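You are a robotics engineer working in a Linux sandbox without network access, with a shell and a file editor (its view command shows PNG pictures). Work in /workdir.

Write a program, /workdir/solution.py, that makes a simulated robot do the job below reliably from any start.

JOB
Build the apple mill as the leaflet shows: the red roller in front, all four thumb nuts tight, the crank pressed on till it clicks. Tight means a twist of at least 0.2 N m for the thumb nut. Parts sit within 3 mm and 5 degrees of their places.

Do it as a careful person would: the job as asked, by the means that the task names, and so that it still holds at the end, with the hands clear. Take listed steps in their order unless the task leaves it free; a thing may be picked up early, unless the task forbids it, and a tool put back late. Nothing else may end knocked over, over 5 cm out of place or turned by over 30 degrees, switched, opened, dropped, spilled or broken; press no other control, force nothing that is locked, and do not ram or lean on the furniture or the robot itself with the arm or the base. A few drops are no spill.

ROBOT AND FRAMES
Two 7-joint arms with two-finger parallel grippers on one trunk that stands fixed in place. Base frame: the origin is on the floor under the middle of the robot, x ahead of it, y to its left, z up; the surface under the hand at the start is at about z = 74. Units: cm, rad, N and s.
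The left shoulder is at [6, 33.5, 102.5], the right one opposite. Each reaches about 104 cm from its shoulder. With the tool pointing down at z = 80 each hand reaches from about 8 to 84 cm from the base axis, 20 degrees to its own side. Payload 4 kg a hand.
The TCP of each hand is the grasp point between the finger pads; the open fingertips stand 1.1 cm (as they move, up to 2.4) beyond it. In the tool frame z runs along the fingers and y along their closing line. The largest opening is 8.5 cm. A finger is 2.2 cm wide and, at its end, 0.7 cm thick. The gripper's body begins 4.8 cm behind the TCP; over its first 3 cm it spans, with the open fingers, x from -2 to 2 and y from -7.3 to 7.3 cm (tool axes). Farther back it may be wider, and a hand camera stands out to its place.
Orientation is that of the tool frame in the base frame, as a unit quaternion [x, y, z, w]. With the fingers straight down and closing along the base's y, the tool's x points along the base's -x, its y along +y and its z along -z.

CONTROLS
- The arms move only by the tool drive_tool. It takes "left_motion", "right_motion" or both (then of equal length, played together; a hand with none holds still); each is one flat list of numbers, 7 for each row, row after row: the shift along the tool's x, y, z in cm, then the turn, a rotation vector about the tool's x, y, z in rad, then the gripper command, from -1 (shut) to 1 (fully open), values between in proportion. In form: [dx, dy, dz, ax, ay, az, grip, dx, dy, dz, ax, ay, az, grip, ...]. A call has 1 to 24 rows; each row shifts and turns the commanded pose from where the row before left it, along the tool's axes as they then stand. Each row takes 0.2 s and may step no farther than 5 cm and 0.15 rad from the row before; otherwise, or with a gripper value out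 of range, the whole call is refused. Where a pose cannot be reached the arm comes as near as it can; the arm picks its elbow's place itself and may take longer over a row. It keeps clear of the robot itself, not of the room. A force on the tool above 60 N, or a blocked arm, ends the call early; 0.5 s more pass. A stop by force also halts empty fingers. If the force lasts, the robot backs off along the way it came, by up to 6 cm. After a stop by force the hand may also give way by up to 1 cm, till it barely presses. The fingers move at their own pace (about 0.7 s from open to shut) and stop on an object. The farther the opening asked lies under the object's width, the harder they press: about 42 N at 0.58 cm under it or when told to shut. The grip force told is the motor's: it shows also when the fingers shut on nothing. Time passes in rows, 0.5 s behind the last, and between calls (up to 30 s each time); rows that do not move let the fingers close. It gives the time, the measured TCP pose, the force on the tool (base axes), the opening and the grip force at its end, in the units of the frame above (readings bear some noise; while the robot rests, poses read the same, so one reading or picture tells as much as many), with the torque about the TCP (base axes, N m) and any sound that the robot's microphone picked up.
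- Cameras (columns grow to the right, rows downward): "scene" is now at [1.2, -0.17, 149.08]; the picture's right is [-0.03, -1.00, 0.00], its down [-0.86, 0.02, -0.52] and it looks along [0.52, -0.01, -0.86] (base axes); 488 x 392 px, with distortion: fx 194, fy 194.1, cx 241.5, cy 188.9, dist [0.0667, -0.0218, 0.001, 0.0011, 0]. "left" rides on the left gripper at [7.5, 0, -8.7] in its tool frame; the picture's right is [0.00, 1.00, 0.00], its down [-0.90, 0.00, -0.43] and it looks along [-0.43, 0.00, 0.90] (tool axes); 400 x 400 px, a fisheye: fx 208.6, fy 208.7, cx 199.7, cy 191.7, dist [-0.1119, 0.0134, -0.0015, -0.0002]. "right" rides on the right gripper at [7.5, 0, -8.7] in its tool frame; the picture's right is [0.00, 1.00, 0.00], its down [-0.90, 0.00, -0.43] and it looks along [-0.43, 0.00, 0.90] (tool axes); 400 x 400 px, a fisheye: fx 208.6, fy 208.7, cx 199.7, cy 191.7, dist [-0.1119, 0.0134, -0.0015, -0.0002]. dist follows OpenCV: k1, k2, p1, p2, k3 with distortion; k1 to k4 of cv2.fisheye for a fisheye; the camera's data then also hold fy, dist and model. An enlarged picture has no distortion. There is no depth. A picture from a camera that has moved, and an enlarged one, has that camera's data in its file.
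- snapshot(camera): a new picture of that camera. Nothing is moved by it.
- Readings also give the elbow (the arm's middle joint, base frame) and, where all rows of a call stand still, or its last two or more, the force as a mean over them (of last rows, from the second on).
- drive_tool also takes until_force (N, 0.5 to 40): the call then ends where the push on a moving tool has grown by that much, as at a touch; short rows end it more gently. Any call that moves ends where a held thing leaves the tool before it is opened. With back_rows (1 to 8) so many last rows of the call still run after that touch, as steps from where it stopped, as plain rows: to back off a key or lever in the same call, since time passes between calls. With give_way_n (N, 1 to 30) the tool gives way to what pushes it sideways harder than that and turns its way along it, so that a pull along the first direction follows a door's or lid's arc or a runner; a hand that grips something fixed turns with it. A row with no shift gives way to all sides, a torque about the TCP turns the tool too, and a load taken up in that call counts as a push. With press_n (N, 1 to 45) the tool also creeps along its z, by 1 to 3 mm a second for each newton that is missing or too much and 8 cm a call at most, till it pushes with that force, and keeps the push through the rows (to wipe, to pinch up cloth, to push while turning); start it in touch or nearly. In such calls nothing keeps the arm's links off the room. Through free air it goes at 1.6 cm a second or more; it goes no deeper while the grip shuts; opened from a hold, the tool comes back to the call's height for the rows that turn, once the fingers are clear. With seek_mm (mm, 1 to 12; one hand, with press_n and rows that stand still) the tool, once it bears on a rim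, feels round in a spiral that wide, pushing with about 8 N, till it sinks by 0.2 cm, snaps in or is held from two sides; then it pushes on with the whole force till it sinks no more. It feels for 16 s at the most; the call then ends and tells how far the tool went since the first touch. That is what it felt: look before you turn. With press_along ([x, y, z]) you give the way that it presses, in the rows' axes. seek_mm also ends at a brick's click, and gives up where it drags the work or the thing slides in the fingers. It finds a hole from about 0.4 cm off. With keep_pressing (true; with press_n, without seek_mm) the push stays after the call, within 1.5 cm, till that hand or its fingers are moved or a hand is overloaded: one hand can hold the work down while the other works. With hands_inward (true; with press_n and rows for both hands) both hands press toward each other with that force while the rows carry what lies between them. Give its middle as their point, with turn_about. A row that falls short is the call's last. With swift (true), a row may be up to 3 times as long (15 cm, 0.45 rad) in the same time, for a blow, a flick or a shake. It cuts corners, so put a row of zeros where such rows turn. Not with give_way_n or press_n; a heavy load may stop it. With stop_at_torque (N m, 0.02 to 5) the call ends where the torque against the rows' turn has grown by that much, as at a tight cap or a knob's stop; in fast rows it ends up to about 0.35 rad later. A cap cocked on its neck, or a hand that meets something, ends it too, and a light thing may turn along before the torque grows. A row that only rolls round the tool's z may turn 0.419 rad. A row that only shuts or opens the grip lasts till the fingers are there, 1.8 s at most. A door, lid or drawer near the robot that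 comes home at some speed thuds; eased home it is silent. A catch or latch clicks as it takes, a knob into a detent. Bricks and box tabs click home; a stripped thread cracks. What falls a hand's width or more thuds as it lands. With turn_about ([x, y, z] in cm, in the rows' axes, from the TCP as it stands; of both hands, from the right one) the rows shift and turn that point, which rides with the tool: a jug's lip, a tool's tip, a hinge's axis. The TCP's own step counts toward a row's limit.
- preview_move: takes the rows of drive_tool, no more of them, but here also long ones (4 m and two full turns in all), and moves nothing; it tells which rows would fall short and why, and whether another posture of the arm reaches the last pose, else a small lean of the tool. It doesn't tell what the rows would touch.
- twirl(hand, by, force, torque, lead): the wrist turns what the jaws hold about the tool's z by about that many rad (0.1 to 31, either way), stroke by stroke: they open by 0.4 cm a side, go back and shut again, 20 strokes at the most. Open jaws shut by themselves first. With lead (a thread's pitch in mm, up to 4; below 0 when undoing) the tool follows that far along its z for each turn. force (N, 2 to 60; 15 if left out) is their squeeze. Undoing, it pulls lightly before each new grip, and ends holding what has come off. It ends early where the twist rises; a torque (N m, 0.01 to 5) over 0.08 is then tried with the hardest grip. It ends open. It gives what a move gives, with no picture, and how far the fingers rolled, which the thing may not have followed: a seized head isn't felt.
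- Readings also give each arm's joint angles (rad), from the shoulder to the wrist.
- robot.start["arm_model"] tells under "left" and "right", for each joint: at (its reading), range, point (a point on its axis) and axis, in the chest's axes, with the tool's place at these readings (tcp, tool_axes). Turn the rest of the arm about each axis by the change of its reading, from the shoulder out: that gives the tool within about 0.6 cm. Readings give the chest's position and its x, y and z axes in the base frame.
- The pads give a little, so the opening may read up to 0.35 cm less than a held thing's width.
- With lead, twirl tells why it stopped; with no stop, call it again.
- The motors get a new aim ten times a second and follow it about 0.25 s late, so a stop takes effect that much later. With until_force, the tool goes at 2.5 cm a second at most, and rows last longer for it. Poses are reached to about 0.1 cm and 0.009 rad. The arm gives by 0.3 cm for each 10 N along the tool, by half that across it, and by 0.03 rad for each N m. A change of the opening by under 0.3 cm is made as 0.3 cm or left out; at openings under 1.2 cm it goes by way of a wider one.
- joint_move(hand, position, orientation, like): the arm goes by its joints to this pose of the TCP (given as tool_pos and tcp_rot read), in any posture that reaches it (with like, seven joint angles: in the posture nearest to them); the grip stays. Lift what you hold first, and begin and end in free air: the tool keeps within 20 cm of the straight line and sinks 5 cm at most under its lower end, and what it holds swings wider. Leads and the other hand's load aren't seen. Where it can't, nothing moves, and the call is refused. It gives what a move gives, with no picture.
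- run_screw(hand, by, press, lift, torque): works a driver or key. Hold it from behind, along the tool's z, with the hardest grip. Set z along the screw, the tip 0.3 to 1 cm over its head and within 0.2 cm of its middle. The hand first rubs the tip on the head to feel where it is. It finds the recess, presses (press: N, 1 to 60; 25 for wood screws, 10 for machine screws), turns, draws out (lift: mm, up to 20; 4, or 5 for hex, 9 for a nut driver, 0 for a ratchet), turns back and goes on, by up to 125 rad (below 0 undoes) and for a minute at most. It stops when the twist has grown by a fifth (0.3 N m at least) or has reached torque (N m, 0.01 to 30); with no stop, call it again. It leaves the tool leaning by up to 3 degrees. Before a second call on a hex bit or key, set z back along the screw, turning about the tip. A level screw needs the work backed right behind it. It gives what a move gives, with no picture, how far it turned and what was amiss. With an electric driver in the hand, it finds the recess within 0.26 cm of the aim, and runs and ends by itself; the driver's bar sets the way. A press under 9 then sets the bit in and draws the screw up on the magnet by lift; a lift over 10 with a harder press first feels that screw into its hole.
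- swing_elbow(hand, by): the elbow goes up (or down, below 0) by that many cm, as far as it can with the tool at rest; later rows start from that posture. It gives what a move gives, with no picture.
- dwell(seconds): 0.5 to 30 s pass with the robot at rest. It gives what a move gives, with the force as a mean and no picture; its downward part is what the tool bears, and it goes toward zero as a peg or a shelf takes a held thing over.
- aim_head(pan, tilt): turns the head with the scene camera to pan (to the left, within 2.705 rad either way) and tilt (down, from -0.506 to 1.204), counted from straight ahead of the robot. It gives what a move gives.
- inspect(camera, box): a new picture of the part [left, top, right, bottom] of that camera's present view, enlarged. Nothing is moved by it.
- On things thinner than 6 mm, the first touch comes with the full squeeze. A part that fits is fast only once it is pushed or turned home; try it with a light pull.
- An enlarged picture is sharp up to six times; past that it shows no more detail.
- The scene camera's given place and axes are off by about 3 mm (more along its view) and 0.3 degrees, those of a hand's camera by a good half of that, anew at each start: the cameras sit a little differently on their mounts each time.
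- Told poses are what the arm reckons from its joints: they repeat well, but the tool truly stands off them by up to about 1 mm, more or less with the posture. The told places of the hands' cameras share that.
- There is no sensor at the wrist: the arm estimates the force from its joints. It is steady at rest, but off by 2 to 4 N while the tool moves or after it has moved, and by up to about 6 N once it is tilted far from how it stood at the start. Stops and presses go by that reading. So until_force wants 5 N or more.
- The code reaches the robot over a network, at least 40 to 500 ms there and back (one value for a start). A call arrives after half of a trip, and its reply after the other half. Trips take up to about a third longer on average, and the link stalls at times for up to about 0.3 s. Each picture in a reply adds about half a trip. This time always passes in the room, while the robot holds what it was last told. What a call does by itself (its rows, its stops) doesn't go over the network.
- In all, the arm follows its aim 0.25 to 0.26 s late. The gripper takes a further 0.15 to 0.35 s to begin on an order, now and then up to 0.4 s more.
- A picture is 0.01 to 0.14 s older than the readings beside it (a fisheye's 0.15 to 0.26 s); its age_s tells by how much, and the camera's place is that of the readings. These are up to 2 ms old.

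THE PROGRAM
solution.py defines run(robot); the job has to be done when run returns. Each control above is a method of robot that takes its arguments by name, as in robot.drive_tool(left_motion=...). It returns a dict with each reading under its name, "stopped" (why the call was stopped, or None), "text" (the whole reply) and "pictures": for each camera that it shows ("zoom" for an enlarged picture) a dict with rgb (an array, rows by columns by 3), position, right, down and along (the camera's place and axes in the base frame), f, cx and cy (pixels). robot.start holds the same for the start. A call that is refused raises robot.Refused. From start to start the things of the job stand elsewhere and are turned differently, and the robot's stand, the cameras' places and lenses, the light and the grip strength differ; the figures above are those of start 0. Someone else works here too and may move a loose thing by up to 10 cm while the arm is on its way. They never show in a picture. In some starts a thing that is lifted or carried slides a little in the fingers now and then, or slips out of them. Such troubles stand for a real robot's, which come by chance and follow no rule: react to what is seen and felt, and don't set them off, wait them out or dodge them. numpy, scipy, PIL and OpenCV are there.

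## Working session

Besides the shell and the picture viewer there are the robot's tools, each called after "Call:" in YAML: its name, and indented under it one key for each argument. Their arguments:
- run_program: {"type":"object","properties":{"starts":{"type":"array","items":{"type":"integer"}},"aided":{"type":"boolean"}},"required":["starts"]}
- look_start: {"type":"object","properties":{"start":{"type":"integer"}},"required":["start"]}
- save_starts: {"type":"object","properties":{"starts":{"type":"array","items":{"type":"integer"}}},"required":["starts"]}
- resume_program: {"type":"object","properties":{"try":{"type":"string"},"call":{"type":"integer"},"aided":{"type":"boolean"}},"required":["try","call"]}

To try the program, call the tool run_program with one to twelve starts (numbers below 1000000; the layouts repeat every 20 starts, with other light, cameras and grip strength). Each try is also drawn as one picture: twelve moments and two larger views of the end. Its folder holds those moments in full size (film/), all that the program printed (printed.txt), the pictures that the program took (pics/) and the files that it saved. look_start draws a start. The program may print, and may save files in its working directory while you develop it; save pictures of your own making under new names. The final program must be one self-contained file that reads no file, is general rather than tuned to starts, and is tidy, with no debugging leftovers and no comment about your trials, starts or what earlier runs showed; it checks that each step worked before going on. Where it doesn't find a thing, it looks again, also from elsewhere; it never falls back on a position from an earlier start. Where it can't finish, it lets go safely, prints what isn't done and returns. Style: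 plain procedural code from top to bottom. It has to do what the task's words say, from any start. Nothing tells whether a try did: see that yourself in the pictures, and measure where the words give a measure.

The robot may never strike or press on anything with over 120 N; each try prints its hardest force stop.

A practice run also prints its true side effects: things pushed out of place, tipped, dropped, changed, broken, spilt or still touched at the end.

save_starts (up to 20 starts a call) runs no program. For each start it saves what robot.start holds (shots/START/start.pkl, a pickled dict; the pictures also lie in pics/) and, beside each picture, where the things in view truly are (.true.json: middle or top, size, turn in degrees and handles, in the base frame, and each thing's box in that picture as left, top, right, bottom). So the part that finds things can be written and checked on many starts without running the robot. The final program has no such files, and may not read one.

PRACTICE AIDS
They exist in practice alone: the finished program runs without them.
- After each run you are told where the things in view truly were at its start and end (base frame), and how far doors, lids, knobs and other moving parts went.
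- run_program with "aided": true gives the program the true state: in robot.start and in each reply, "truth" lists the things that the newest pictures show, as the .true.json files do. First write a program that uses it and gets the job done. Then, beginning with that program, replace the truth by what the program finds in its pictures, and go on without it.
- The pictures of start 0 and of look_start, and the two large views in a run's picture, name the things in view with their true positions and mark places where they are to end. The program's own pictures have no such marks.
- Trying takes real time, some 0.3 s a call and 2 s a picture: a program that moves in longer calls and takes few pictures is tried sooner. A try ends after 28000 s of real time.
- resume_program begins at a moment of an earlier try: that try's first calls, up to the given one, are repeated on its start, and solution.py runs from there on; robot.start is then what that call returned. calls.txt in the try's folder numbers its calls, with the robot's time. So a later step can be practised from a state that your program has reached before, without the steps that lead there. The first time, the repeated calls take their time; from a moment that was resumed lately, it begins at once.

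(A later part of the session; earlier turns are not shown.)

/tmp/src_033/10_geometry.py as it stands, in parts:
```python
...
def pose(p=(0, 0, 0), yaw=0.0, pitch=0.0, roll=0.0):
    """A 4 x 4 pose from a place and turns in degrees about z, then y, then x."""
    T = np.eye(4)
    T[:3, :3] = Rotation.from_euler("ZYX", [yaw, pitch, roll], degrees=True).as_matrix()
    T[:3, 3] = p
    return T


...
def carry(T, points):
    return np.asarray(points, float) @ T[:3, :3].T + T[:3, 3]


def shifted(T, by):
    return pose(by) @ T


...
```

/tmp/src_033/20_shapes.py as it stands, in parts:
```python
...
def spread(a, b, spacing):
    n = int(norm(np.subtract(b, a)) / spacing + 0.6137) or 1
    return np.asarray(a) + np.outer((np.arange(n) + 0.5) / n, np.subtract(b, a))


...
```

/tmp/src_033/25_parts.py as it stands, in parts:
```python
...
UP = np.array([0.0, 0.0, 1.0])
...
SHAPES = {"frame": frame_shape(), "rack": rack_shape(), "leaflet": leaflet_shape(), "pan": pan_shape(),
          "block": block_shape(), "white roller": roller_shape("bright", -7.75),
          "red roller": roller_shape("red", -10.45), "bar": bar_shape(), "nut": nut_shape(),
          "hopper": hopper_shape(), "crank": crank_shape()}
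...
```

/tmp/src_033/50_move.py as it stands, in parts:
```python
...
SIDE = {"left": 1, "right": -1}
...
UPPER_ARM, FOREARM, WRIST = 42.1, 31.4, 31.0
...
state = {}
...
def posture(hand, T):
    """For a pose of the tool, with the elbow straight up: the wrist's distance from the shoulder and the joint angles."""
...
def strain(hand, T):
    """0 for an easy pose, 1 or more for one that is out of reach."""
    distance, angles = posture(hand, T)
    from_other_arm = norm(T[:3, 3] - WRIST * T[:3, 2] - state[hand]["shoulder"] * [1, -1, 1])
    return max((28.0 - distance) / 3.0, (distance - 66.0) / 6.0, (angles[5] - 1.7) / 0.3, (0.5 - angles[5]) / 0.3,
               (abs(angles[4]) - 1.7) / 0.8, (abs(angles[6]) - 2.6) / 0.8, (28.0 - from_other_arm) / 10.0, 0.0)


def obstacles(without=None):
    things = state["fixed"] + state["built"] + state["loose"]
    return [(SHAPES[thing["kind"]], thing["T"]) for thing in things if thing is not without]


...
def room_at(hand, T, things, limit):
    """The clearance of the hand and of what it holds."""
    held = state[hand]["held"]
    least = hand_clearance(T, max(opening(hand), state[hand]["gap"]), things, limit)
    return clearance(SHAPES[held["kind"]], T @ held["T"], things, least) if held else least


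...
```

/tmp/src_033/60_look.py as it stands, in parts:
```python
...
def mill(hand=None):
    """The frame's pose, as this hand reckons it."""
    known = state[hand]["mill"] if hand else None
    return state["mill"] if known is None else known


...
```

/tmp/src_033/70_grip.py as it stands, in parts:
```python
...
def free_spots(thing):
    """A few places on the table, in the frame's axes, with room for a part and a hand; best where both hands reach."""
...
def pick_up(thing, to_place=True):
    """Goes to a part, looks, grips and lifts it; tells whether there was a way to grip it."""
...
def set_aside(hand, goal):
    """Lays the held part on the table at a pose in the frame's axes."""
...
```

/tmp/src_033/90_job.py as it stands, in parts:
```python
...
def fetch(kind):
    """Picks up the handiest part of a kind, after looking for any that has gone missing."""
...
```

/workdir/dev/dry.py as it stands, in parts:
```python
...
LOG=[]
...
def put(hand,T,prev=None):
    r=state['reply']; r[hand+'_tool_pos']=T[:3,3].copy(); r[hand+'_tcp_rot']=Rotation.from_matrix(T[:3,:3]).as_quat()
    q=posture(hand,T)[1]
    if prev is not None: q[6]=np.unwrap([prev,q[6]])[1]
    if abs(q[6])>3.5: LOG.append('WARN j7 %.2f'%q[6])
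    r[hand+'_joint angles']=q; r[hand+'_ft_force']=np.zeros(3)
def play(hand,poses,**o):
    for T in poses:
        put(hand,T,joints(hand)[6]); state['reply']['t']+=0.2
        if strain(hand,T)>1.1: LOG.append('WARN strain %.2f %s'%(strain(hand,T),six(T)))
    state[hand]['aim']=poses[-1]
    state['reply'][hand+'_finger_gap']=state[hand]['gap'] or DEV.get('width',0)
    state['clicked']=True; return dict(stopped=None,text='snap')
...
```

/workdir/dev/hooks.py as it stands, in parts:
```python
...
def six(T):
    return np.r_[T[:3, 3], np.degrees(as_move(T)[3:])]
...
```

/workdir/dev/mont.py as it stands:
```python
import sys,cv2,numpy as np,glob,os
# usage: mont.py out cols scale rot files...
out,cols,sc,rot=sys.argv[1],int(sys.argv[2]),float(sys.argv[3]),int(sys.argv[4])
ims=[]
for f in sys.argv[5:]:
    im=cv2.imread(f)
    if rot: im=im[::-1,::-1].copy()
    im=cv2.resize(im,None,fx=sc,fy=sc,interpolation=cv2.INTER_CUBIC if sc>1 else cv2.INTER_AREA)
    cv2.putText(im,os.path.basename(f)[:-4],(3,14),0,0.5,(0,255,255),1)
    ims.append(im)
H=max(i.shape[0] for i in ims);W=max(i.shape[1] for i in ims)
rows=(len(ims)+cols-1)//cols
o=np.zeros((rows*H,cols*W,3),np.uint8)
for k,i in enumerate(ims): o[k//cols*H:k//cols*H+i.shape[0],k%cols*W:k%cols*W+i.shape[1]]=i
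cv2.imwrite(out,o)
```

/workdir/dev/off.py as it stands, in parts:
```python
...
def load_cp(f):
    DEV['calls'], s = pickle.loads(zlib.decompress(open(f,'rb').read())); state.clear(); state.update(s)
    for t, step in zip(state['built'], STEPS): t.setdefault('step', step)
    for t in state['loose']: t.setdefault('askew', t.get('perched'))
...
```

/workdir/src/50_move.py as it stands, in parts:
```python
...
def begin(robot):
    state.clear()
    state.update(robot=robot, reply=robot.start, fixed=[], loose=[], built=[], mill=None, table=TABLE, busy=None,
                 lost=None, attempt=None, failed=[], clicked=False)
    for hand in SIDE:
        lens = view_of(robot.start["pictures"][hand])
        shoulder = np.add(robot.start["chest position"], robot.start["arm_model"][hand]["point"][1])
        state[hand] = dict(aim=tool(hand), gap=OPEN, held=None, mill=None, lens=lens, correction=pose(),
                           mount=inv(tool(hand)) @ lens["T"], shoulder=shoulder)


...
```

```bash
cd /workdir; grep -A60 "DROPPED hopper" runs/033_start53/log.txt | grep -E "MISHAP|hunt|DROPPED|plan|look" | head -8 | cut -c1-200; echo; grep -E "MISHAP|hunt|DROPPED|plan" runs/033_start58/log.txt | head -16 | cut -c1-200; for s in 20 46 50 51 52 54 55 56; do echo -n "$s: "; grep -o "MISHAP.*" runs/033_start$s/log.txt | cut -c8- | sort | uniq -c | tr -s ' ' | tr '\n' ';'; echo; done | sed 's/test drop of the/DROP/g'
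```

```text
[798|2172] DROPPED hopper [-0.02 -0.01 28.  ]
[798|2172] MISHAP test drop of the hopper
[848|2255] hunt hopper [12.81 -4.9   9.18] 4 0.3 (array([   5.92,   -5.63,    7.87,  -65.26,   50.09, -105.89]), 'TRUE [-0.21 -0.25  1.43] yaw -66.0 tilt 66')
[879|2333] hunt hopper [ 16.79 -13.19   0.51] 5 0.12 (array([  18.52,   -5.57,    7.21,  126.35,   -2.1 , -128.07]), 'TRUE [-3.67 -1.11  3.74] yaw -66.0 tilt 66')
[912|2420] hunt hopper [11.19  1.96  0.3 ] 5 0.35 (array([ 5.98, -6.15,  8.46, 37.75, 56.91, 46.81]), 'TRUE [-0.21  0.08  0.63] yaw -66.0 tilt 66')
[989|2575] hunt hopper [12.6  -4.6   9.54] 4 0.74 (array([   5.7 ,   -6.1 ,    9.06,  -68.81,   42.88, -113.16]), 'TRUE [0.06 0.06 0.04] yaw -66.0 tilt 66')
[989|2575] plan hopper left aside [  0.    -7.99   1.86 -96.11 -96.11 -46.99] 8.4 5.2
[994|2614] look hopper [0.91] [ 0.08  0.01 -0.    0.03  0.07 -0.29]

[83|150] plan pan left  [ -9.51   0.     4.97   0.   175.     0.  ] 4.6 -3.7
[95|172] MISHAP the pan slipped out of the fingers
[148|254] hunt pan [ 2.94 44.91  4.15] 5 0.85 (array([   2.59,   44.9 ,    0.04,   -0.21,   -0.01, -152.05]), 'TRUE [0.01 0.06 0.03] yaw 118.0 tilt 0')
[148|254] plan pan left  [ -9.51   0.     4.97   0.   175.     0.  ] 4.6 -3.7
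[155|292] MISHAP the fingers did not get down to the pan
[156|293] plan pan left  [ -9.71   0.     4.94 179.32  -0.    15.69] 4.6 -2.4
[162|305] MISHAP the pan is not where it was
[214|384] hunt pan [ 2.96 51.67  4.3 ] 5 0.85 (array([   2.53,   51.17,    0.04,   -0.05,   -0.21, -149.04]), 'TRUE [0.02 0.08 0.03] yaw 121.0 tilt 0')
[214|384] plan pan left  [ -9.51   0.     4.97   0.   175.     0.  ] 4.6 -3.7
[246|465] plan block left  [  0.     0.     3.95   0.   180.     0.  ] 4.0 -3.6
[256|489] MISHAP the block slipped out of the fingers
[309|569] hunt block [-8.65 45.67  1.12] 5 0.79 (array([ -8.59,  45.66,   0.06,  -0.19,   0.22, -28.19]), 'TRUE [ 0.04  0.03 -0.03] yaw -118.0 tilt 0')
[309|569] plan block left  [  0.     0.     3.95   0.   180.     0.  ] 4.0 -3.5
[321|604] DROPPED block [-2.2  23.24 13.96]
[321|604] MISHAP test drop of the block
[379|693] hunt block [-0.98 25.69  2.09] 5 0.75 (array([  -2.2 ,   25.18,    1.64, -116.31,  -20.22, -118.61]), 'TRUE [-0.05  0.   -0.03] yaw 109.0 tilt 90')
20:  1 DROP bar; 2 DROP block; 1 DROP hopper; 1 DROP nut; 1 the arm found no way; 1 the nut's thread did not catch; 1 the pan is not where it was; 1 the red roller did not go in;
46:  2 DROP block; 1 DROP crank; 1 DROP hopper; 1 the block is not where it was; 1 the fingers did not close on the block as meant;
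50:  1 DROP bar; 1 DROP block; 1 DROP crank; 3 the block slipped out of the fingers; 1 the looks at the pan do not agree;
51:  1 DROP block; 1 DROP crank; 1 DROP hopper; 1 DROP red roller; 1 DROP white roller; 1 the block is not where it was; 1 the fingers did not close on the block as meant;
52:  1 DROP block; 1 DROP hopper; 1 DROP white roller;
54:  1 DROP block; 1 DROP hopper; 1 DROP nut;
55:  2 DROP bar; 1 DROP block; 2 the arm fell short; 1 the arm found no way; 13 the arm was stopped on its way;
56:  1 DROP bar; 2 DROP block; 1 DROP red roller; 1 DROP white roller; 1 the block is not where it was; 1 the fingers did not close on the block as meant;
```

```bash
cd /workdir; f(){ grep -B$3 -A$4 -m1 "$2" runs/033_start$1/log.txt | grep -v -E "joint_move|  frame|wide" | cut -c1-${5:-175}; echo; }; f 53 "994|2614" 0 14; f 50 "looks at the pan" 9 3; f 20 "red roller did not go" 9 0 250; f 20 "did not catch" 14 0; f 20 "found no way" 7 0
```

```text
[994|2614] look hopper [0.91] [ 0.08  0.01 -0.    0.03  0.07 -0.29]
[997|2621] gripped 6.01 6.0 [ 0.02 -0.   -0.04 -0.11  0.15  0.03]
[999|2628]     drive_tool | stopped in row 14 (left hand): the held thing left the tool; the commanded pose is now the measured one
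[999|2628] MISHAP the hopper slipped out of the fingers
[1055|2722] hunt hopper [ 19.2  -27.51   7.11] 4 0.77 (array([ 13.91, -25.06,   3.37,  89.8 , -20.17, 129.82]), 'TRUE [-0.06  0.06  0.07] yaw -115.0 tilt 69')
[1055|2722] MISHAP there is no way to grip the hopper

[93|195] look pan [0.63 0.59 0.58] [ -0.07  -0.22  -0.05   0.01   0.01 179.84]
[93|195] plan pan left  [ -9.51   0.     4.97   0.   175.     0.  ] 4.6 -3.7
[99|208] look pan [0.85 0.36 0.36] [ -0.12  -0.06   0.     0.     0.01 179.79]
[99|208] plan pan left  [ -9.51   0.     4.97   0.   175.     0.  ] 4.6 -2.7
[106|224] look pan [0.65 0.6  0.6 ] [   0.07    0.02   -0.      0.01    0.   -179.75]
[106|224] MISHAP the looks at the pan do not agree
[106|224] plan pan left  [ -9.51   0.     4.97   0.   175.     0.  ] 4.6 -3.7

[438|795] off [ 0.06  0.29  0.16  1.08 -0.23 -0.65]
[441|797] held 0.62 [-0.29 -0.03  0.    0.07 -0.91  0.37] TRUE [ 0.21  0.12 -0.3 ] yaw -1.0 tilt 90
[441|797] off [-0.02  0.04  0.02 -0.26  0.12 -0.22]
[443|801]     drive_tool | stopped in row 10 (left hand): TOUCH
[443|801] down [ 0.14  0.05  0.31  0.1   0.12 -0.2 ] [-1.1 -1.   0.9]
[444|818]     drive_tool | the left tool went since the first touch: [-0.1, 0.06, -0.04]
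[444|818] seek [ 0.05  0.1   0.34  0.4  -0.57  0.12] [ 3.8 -3.6  4.2]
[444|818] MISHAP the red roller did not go in

[582|1078] CHECKPOINT bar
[582|1078] plan nut left  [  0.    0.    2.9 180.   -0.    0. ] 5.05 -2.7
[592|1102] look nut [0.57 0.56 0.23 0.1 ] [-0.02 -0.09 -0.   -0.   -0.    0.  ]
[595|1110] gripped 2.64 2.65 [-0.02  0.01  0.03  0.11  0.11 -0.1 ]
[603|1120] held 0.69 [-0.01  0.01  0.01  0.01 -0.13  0.  ] TRUE [0.11 0.14 0.04] yaw 12.0 tilt 0
[603|1120] off [ 0.06 -0.04  0.03  0.02  0.1  -0.23]
[607|1126]     drive_tool | stopped in row 9 (left hand): TOUCH
[607|1126] down [ 0.01 -0.06  0.71 -0.31  0.26 -0.23] [ 0.3 -3.   1.3]
[609|1132] pulled 0.62 [ 0.14  0.74 -0.57  1.32  0.41  1.2   0.81]
[609|1132] MISHAP the nut's thread did not catch

[691|1445]     drive_tool | right hand out of reach, approached as far as the arm can: row 6 (row 6: the arm would meet the robot's body; short by 0.4 cm and 0.122 rad)
[692|1446]     drive_tool | right hand out of reach, approached as far as the arm can: row 3 (row 3: the arm would meet the robot's body; short by 0.4 cm and 0.14 rad)
[696|1460]     drive_tool | right hand out of reach, approached as far as the arm can: row 9 (row 9: the arm would meet the robot's body; short by 1.0 cm and 0.087 rad)
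[698|1469] MISHAP the arm found no way
```

```bash
cd /workdir; python3 dev/mont.py /tmp/m.jpg 4 0.55 0 runs/033_start50/*lookpan.jpg; cat runs/0{27,29,33}_start*/log.txt | grep -E "look (pan|block|nut|crank|bar|hopper)" | awk '{k=$3; s=$0; sub(/.*\] \[/,"",s); gsub(/[\[\]]/,"",s); n=split(s,a," "); r=sqrt(a[4]^2+a[5]^2+a[6]^2); if(r>20) print}' | cut -c1-150 | head -40
```

```text
[98|194] look pan [0.17 0.07 0.07] [-2.39  0.22 -0.   -0.01 -0.   48.05]
[260|509] look block [0.84 0.84 0.76 0.57] [  0.62   1.19   1.4  -75.77  48.62   4.08]
[282|560] look block [0.78 0.77 0.4  0.24] [  1.03  -1.02  -1.2  -63.63 -63.66   0.01]
[214|385] look block [0.74 0.57 0.39 0.23] [-0.03 -0.05 -0.   -0.    0.   59.29]
[670|1198] look block [0.69 0.69 0.18 0.17] [ 0.41  0.38 -0.   -0.    0.   24.77]
[598|1195] look bar [0.6  0.31] [-0.01 -0.11 -0.86 49.98  0.38  0.59]
[4412|10036] look block [0.74 0.74 0.73 0.46] [   0.08   -2.6    -0.01   -0.02    0.01 -179.76]
[4419|10068] look block [0.41 0.41 0.41 0.41] [ -0.01   1.94   1.4  -90.    -0.18  -0.3 ]
[4424|10101] look block [0.75 0.27 0.17 0.16] [ -0.09   0.64  -1.4  -90.01  -0.13   0.24]
[4430|10131] look block [0.75 0.72 0.71 0.47] [ 0.09 -1.38  1.4  90.01  0.17 -0.19]
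[4454|10224] look block [0.75 0.74 0.63 0.62] [ -0.04  -1.43  -1.21 -90.01  -0.03  -0.06]
[93|195] look pan [0.63 0.59 0.58] [ -0.07  -0.22  -0.05   0.01   0.01 179.84]
[99|208] look pan [0.85 0.36 0.36] [ -0.12  -0.06   0.     0.     0.01 179.79]
[106|224] look pan [0.65 0.6  0.6 ] [   0.07    0.02   -0.      0.01    0.   -179.75]
[113|239] look pan [0.85 0.36 0.36] [ -0.07  -0.02   0.    -0.01  -0.   179.78]
[179|304] look block [0.] [  0.16  -0.01   0.1   -0.    -0.   -24.02]
```

View /tmp/m.jpg

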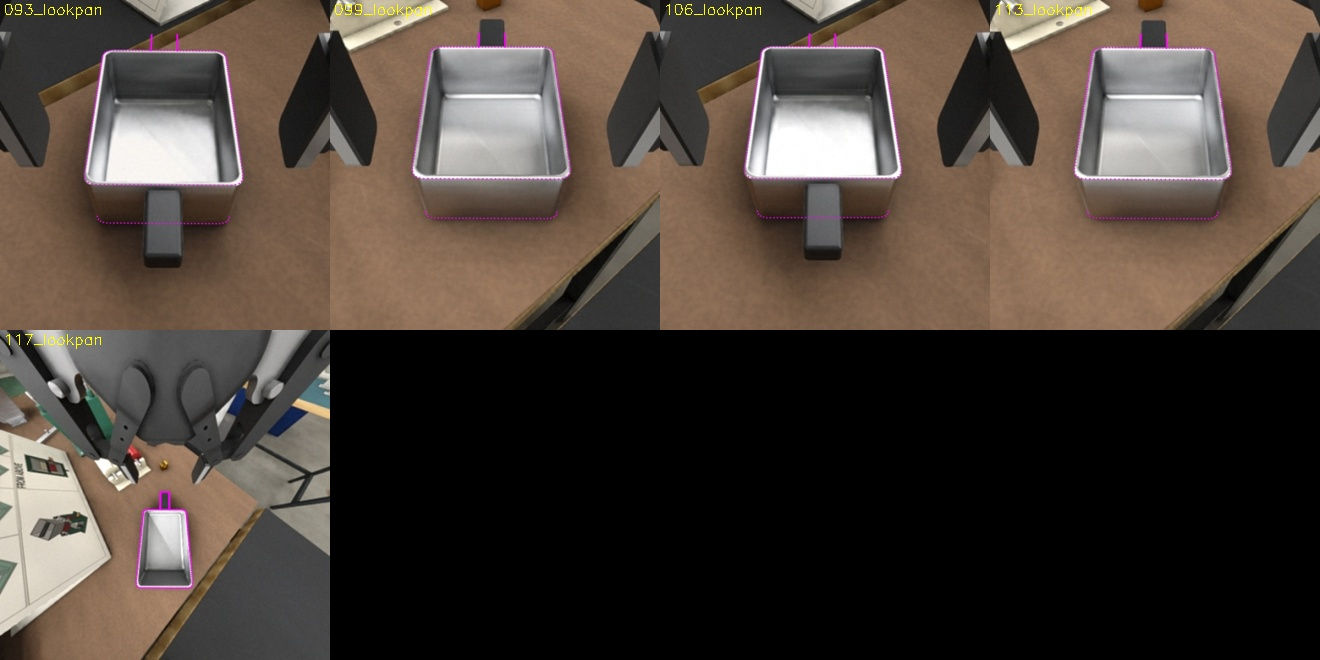

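```bash
cd /workdir; cat > /tmp/d.py <<'E'
import sys
sys.argv=['x','0']
exec(open('/workdir/dev/dry.py').read())
def setup(f):
    load_cp(f); LOG.clear(); state.update(robot=Robot,reply=dict(t=0),failed=[],attempt=None,clicked=False)
    for h in SIDE: put(h,state[h]['aim']); state['reply'][h+'_finger_gap']=8.5
def link_room(hand,T):
    sh=state[hand]['shoulder']; w=T[:3,3]-WRIST*T[:3,2]; q=posture(hand,T)[1]
    e=sh+Rotation.from_euler('ZY',[-SIDE[hand]*q[0],q[1]]).apply(UPPER_ARM*UP)
    P=carry(inv(mill()),np.vstack([spread(w,e,3),spread(e,sh,3)]))
    return norm(np.maximum(np.abs(P-(0,0,11.4))-(7.3,7.6,11.4),0),axis=1)
setup('runs/033_start55/cp_774_hopper.bin')
_play=play
def play(hand,poses,**o):
    d=np.array([link_room(hand,T) for T in poses]); print(hand,len(poses),d.min(axis=1).round(0),d.argmin(axis=1)[-1]); return _play(hand,poses,**o)
fetch('crank'); h=state['busy']; print(LOG,six(state[h]['held']['goal'])); set_aside(h,state[h]['held']['goal'])
play=_play
setup('runs/033_start49/cp_319_block.bin')
pan=[t for t in state['built'] if t['kind']=='pan'][0]; state['built']=[t for t in state['built'] if t is not pan]; state['loose'].append(dict(pan,askew=True)); pick_up(state['loose'][-1])
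hand=state['busy']; held=state[hand]['held']; print(six(held['T']))
for spot in free_spots(pan):
  for yaw in range(0,360,60):
    tips = [pose(spot, yaw, pitch) @ pose((-6.5, 0, -2.5)) for pitch in range(0, 133, 22)]
    tips = [shifted(T, (1.0 - carry(T, SHAPES["pan"]["corners"])[:, 2].min()) * UP) for T in tips]
    poses = [mill() @ T @ inv(held["T"]) for T in tips]
    s=np.array([strain(hand,T) for T in poses])
    if s.max()<2.5: print(spot,yaw,s.round(1),np.array([room_at(hand,T,obstacles(),2) for T in poses]).round(1))
E
python3 /tmp/d.py 2>&1 | cut -c1-200; sed -n '/^\[792|/p' runs/033_start55/log.txt | cut -c1-400; grep -c "" runs/033_start55/calls.txt
```

```text
right 9 [38. 38. 39. 40. 41. 41. 41. 41. 41.] 24
right 9 [41. 41. 41. 41. 41. 41. 41. 41. 41.] 24
right 2 [41. 41.] 24
left 15 [49. 49. 49. 49. 49. 49. 49. 49. 49. 49. 49. 47. 45. 42. 42.] 0
left 14 [40. 37. 35. 34. 33. 31. 30. 29. 28. 28. 27. 27. 28. 28.] 1
left 2 [28. 28.] 1
left 2 [28. 28.] 1
left 16 [27. 27. 27. 27. 26. 26. 26. 26. 25. 25. 25. 25. 24. 24. 24. 24.] 3
left 1 [24.] 3
left 6 [24. 25. 25. 25. 26. 26.] 2
['plan crank left aside [  -0.     -3.23    2.13 -110.4   110.4    29.58] 5.0 3.5', 'gripped 2.6 2.6 [ 0.  0.  0.  0.  0. -0.]'] [ -6.   -44.     0.15 -90.     0.     0.  ]
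left 12 [26. 26. 25. 24. 23. 22. 21. 21. 20. 19. 18. 18.] 0
left 12 [17. 16. 15. 14. 13. 12. 11. 10.  9.  8.  8.  8.] 1
left 3 [6. 4. 4.] 2
left 13 [4. 4. 4. 3. 3. 3. 3. 3. 3. 3. 3. 3. 3.] 2
left 1 [3.] 2
left 6 [2. 2. 1. 1. 1. 1.] 0
[  -8.31    0.      7.3     0.   -165.      0.  ]
[-2. 46.  0.] 120 [0.  0.  0.  0.  0.1 0.5 1.6] [ 0.6  1.3  1.3  1.3  1.3  1.3 -6.8]
[-2. 46.  0.] 240 [0.1 0.  0.  0.  0.5 0.5 0.9] [ 1.3  1.3  1.3  1.3  1.3  1.3 -6.8]
[-12.  46.   0.] 120 [0.  0.  0.  0.  0.3 0.4 1.6] [ 0.2  1.3  1.3  1.3  1.3  1.3 -6.8]
[-12.  46.   0.] 240 [0.  0.  0.1 0.2 0.9 0.2 0.3] [ 1.3  1.3  1.3  1.3  1.3  1.3 -6.8]
[ 6. 40.  0.] 120 [0.3 0.  0.  0.  0.  0.3 1.4] [-0.2  1.2  1.3  1.3  1.3  1.3 -6.8]
[ 6. 40.  0.] 240 [0.9 0.  0.  0.  0.2 0.5 1.2] [ 0.8  1.3  1.3  1.3  1.3  0.7 -6.8]
[792|2239]     drive_tool | the left forearm leant on something, up to 64 N / hardest press of base, trunk or arm so far: 54 N / stops so far: 1 / stopped in row 12 (left hand): the arm was blocked (forearm on something outside); the commanded pose is now the measured one
[792|2239] MISHAP the arm was stopped on its way
978
```

```bash
cd /workdir; ls; wc -l src/*; cat dev/build.sh; cat dev/hooks.py
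```

```text
dev
pics
runs
shots
solution.py
src
start0
   14 src/00_head.py
   73 src/10_geometry.py
  126 src/20_shapes.py
  171 src/25_parts.py
   87 src/30_fit.py
  122 src/40_find.py
  100 src/45_cloud.py
  267 src/50_move.py
  259 src/60_look.py
  259 src/70_grip.py
  265 src/80_place.py
  160 src/90_job.py
 1903 total
#!/bin/bash
# build.sh [extra dev files... | checkpoint.bin] : concatenates src into solution.py
cd /workdir
python3 - "$@" <<'PY'
import glob,sys,base64
parts=[open(f).read().strip('\n') for f in sorted(glob.glob('src/*.py'))]
out='\n\n\n'.join(parts)+'\n'
for f in sys.argv[1:]:
    out+='\nRESUME = %r\n'%base64.b64encode(open(f,'rb').read()) if f.endswith('.bin') else '\n'+open(f).read()
open('solution.py','w').write(out)
compile(out,'solution.py','exec')
print(len(out.split('\n')),'lines')
PY

# ======================= dev hooks (not part of the final program)
import pickle, time, base64, zlib
np.set_printoptions(precision=2, suppress=True, linewidth=170)
DEV = dict(calls=0)
def note(*a):
    with open('log.txt', 'a') as f: print('[%d|%.0f]' % (DEV['calls'], state['reply']['t']), *a, file=f)
def six(T):
    return np.r_[T[:3, 3], np.degrees(as_move(T)[3:])]
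_command = command
def command(name, **k):
    r = _command(name, **k); DEV['calls'] += 1
    extra = [l for l in r['text'].split('\n') if not any(l.startswith(p) for p in ('t:', 'left_', 'right_', 'chest', 'head pan', 'taken', 'left joints', 'right joints', 'truth')) and 'times; it has' not in l]
    if name == 'joint_move': extra.append('q %s' % np.array(r[k['hand'] + '_joint angles']))
    if r['stopped'] or extra: note('   ', name, '|', (' / '.join(extra) or r['stopped']).replace('the force on the tool changed by as much as was asked', 'TOUCH').replace("; the commanded pose now lies on the row's line, as far along as the tool got", '')[:400])
    return r
def show(view, items, name):
    im = view['rgb'][..., ::-1].copy()
    im = cv2.resize(im, None, fx=1.5, fy=1.5, interpolation=cv2.INTER_CUBIC)
    for k, (sh, T) in enumerate(items):
        _, px, _ = seen_edges(sh, T, view, [it for it in items if it[1] is not T])
        for u, v in (px + .5) * 1.5 - .5:
            cv2.circle(im, (int(u * 8), int(v * 8)), 6, [(255, 0, 255), (255, 255, 0)][k > 0], -1, cv2.LINE_AA, 3)
    if 'tool' in view: im = im[::-1, ::-1]
    name = '%03d_%s' % (DEV['calls'], name.replace(' ', ''))
    cv2.imwrite(name + '.jpg', im)
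    pickle.dump(dict(view=slim(view), hand=state['busy'], gap=[opening(h) for h in SIDE], items=[([k for k in SHAPES if SHAPES[k] is s][0], T) for s, T in items],
                     world=[dict(t) for t in state['fixed'] + state['built'] + state['loose']]), open(name + '.pkl', 'wb'))
def slim(view):
    return {k: v for k, v in view.items() if k not in ('image', 'blockers')}
def checkpoint(name):
    s = {k: v for k, v in state.items() if k not in ('robot', 'reply')}
    def bare(v): return dict(slim(v), rgb=np.zeros_like(v['rgb']))
    s['scene'] = bare(s['scene'])
    for h in SIDE: s[h] = dict(s[h], lens=bare(s[h]['lens']))
    open('cp_%03d_%s.bin' % (DEV['calls'], name.replace(' ', '')), 'wb').write(zlib.compress(pickle.dumps((DEV['calls'], s))))
    note('CHECKPOINT', name)
def restore(robot):
    DEV['calls'], s = pickle.loads(zlib.decompress(base64.b64decode(RESUME)))
    state.clear(); state.update(s, robot=robot, reply=robot.start)
    for t, step in zip(state['built'], STEPS): t.setdefault('step', step)
RESUME = None
NAMES = {'pulp pan': 'pan', 'bearing block': 'block', 'drive roller': 'red roller', 'idle roller': 'white roller', 'clamp bar': 'bar', 'apple hopper': 'hopper', 'thumb nut': 'nut', 'mill crank': 'crank', 'mill leaflet': 'leaflet'}
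def true_of(kind, T):
    tr = DEV.get('truth')
    if not tr: return ''
    m = middle_of(dict(kind=kind, T=T))
    c = [t for t in tr if NAMES.get(t['name']) == kind]
    if not c: return 'TRUE none'
    t = min(c, key=lambda t: norm(m - t['centre']))
    return 'TRUE %s yaw %s tilt %s' % (np.array(t['centre']) - m, t['yaw'], t['tilt'])
_command2 = command
def command(name, **k):
    r = _command2(name, **k)
    if r.get('truth'): DEV['truth'] = r['truth']['things'] if isinstance(r['truth'], dict) else r['truth']
    return r
_install = install_next
def install_next():
    kind = steps_left()[0][0]
    try: _install()
    except Impasse as e:
        note('GAVE UP', kind, e); raise
    checkpoint(kind)
_prepare = prepare
def prepare():
    _prepare(); checkpoint('ready')
_run = run
def run(robot):
    if not RESUME: return _run(robot)
    restore(robot)
    state.setdefault('clicked', False); state.setdefault('failed', []); state.setdefault('attempt', None)
    try:
        while steps_left(): install_next()
    except Impasse as e: print('Stopped', e)
    clear_hands()
_begin = begin
_clear_hands = clear_hands
def clear_hands():
    _clear_hands()
    r = state['robot'].snapshot(camera='scene')
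    tr = r.get('truth')
    if not tr: return
    tr = tr['things'] if isinstance(tr, dict) else tr
    F = np.r_[np.round(mill()[:2, 3] + 0.0), 74.0]
    nominal = {'pan': [(-2.2, 0, 3.3)], 'block': [(x, y, 11.0) for x in (2.6, -2.6) for y in (6.4, -6.4)], 'white roller': [(2.6, 0, 11.6)], 'red roller': [(-2.6, -1.35, 11.6)],
               'bar': [(0, y, 13.4) for y in (6.4, -6.4)], 'nut': [(x, y, 14.2) for x in (6.2, -6.2) for y in (6.4, -6.4)], 'hopper': [(0, 0, 18.1)], 'crank': [(-2.6, -12.0, 8.2)]}
    out = []
    for t in tr:
        k = NAMES.get(t['name'])
        if k in nominal:
            e = min((np.array(t['centre']) - F - n for n in nominal[k]), key=norm)
            if norm(e) > 0.12 or k in ('crank', 'red roller', 'pan'): out.append('%s %s y%g t%g' % (k, e, t['yaw'], t['tilt']))
    note('FINAL', len(tr), '; '.join(out))
_restore = restore
def restore(robot):
    _restore(robot)
    for t in state['loose']: t.setdefault('askew', t.get('perched'))
```

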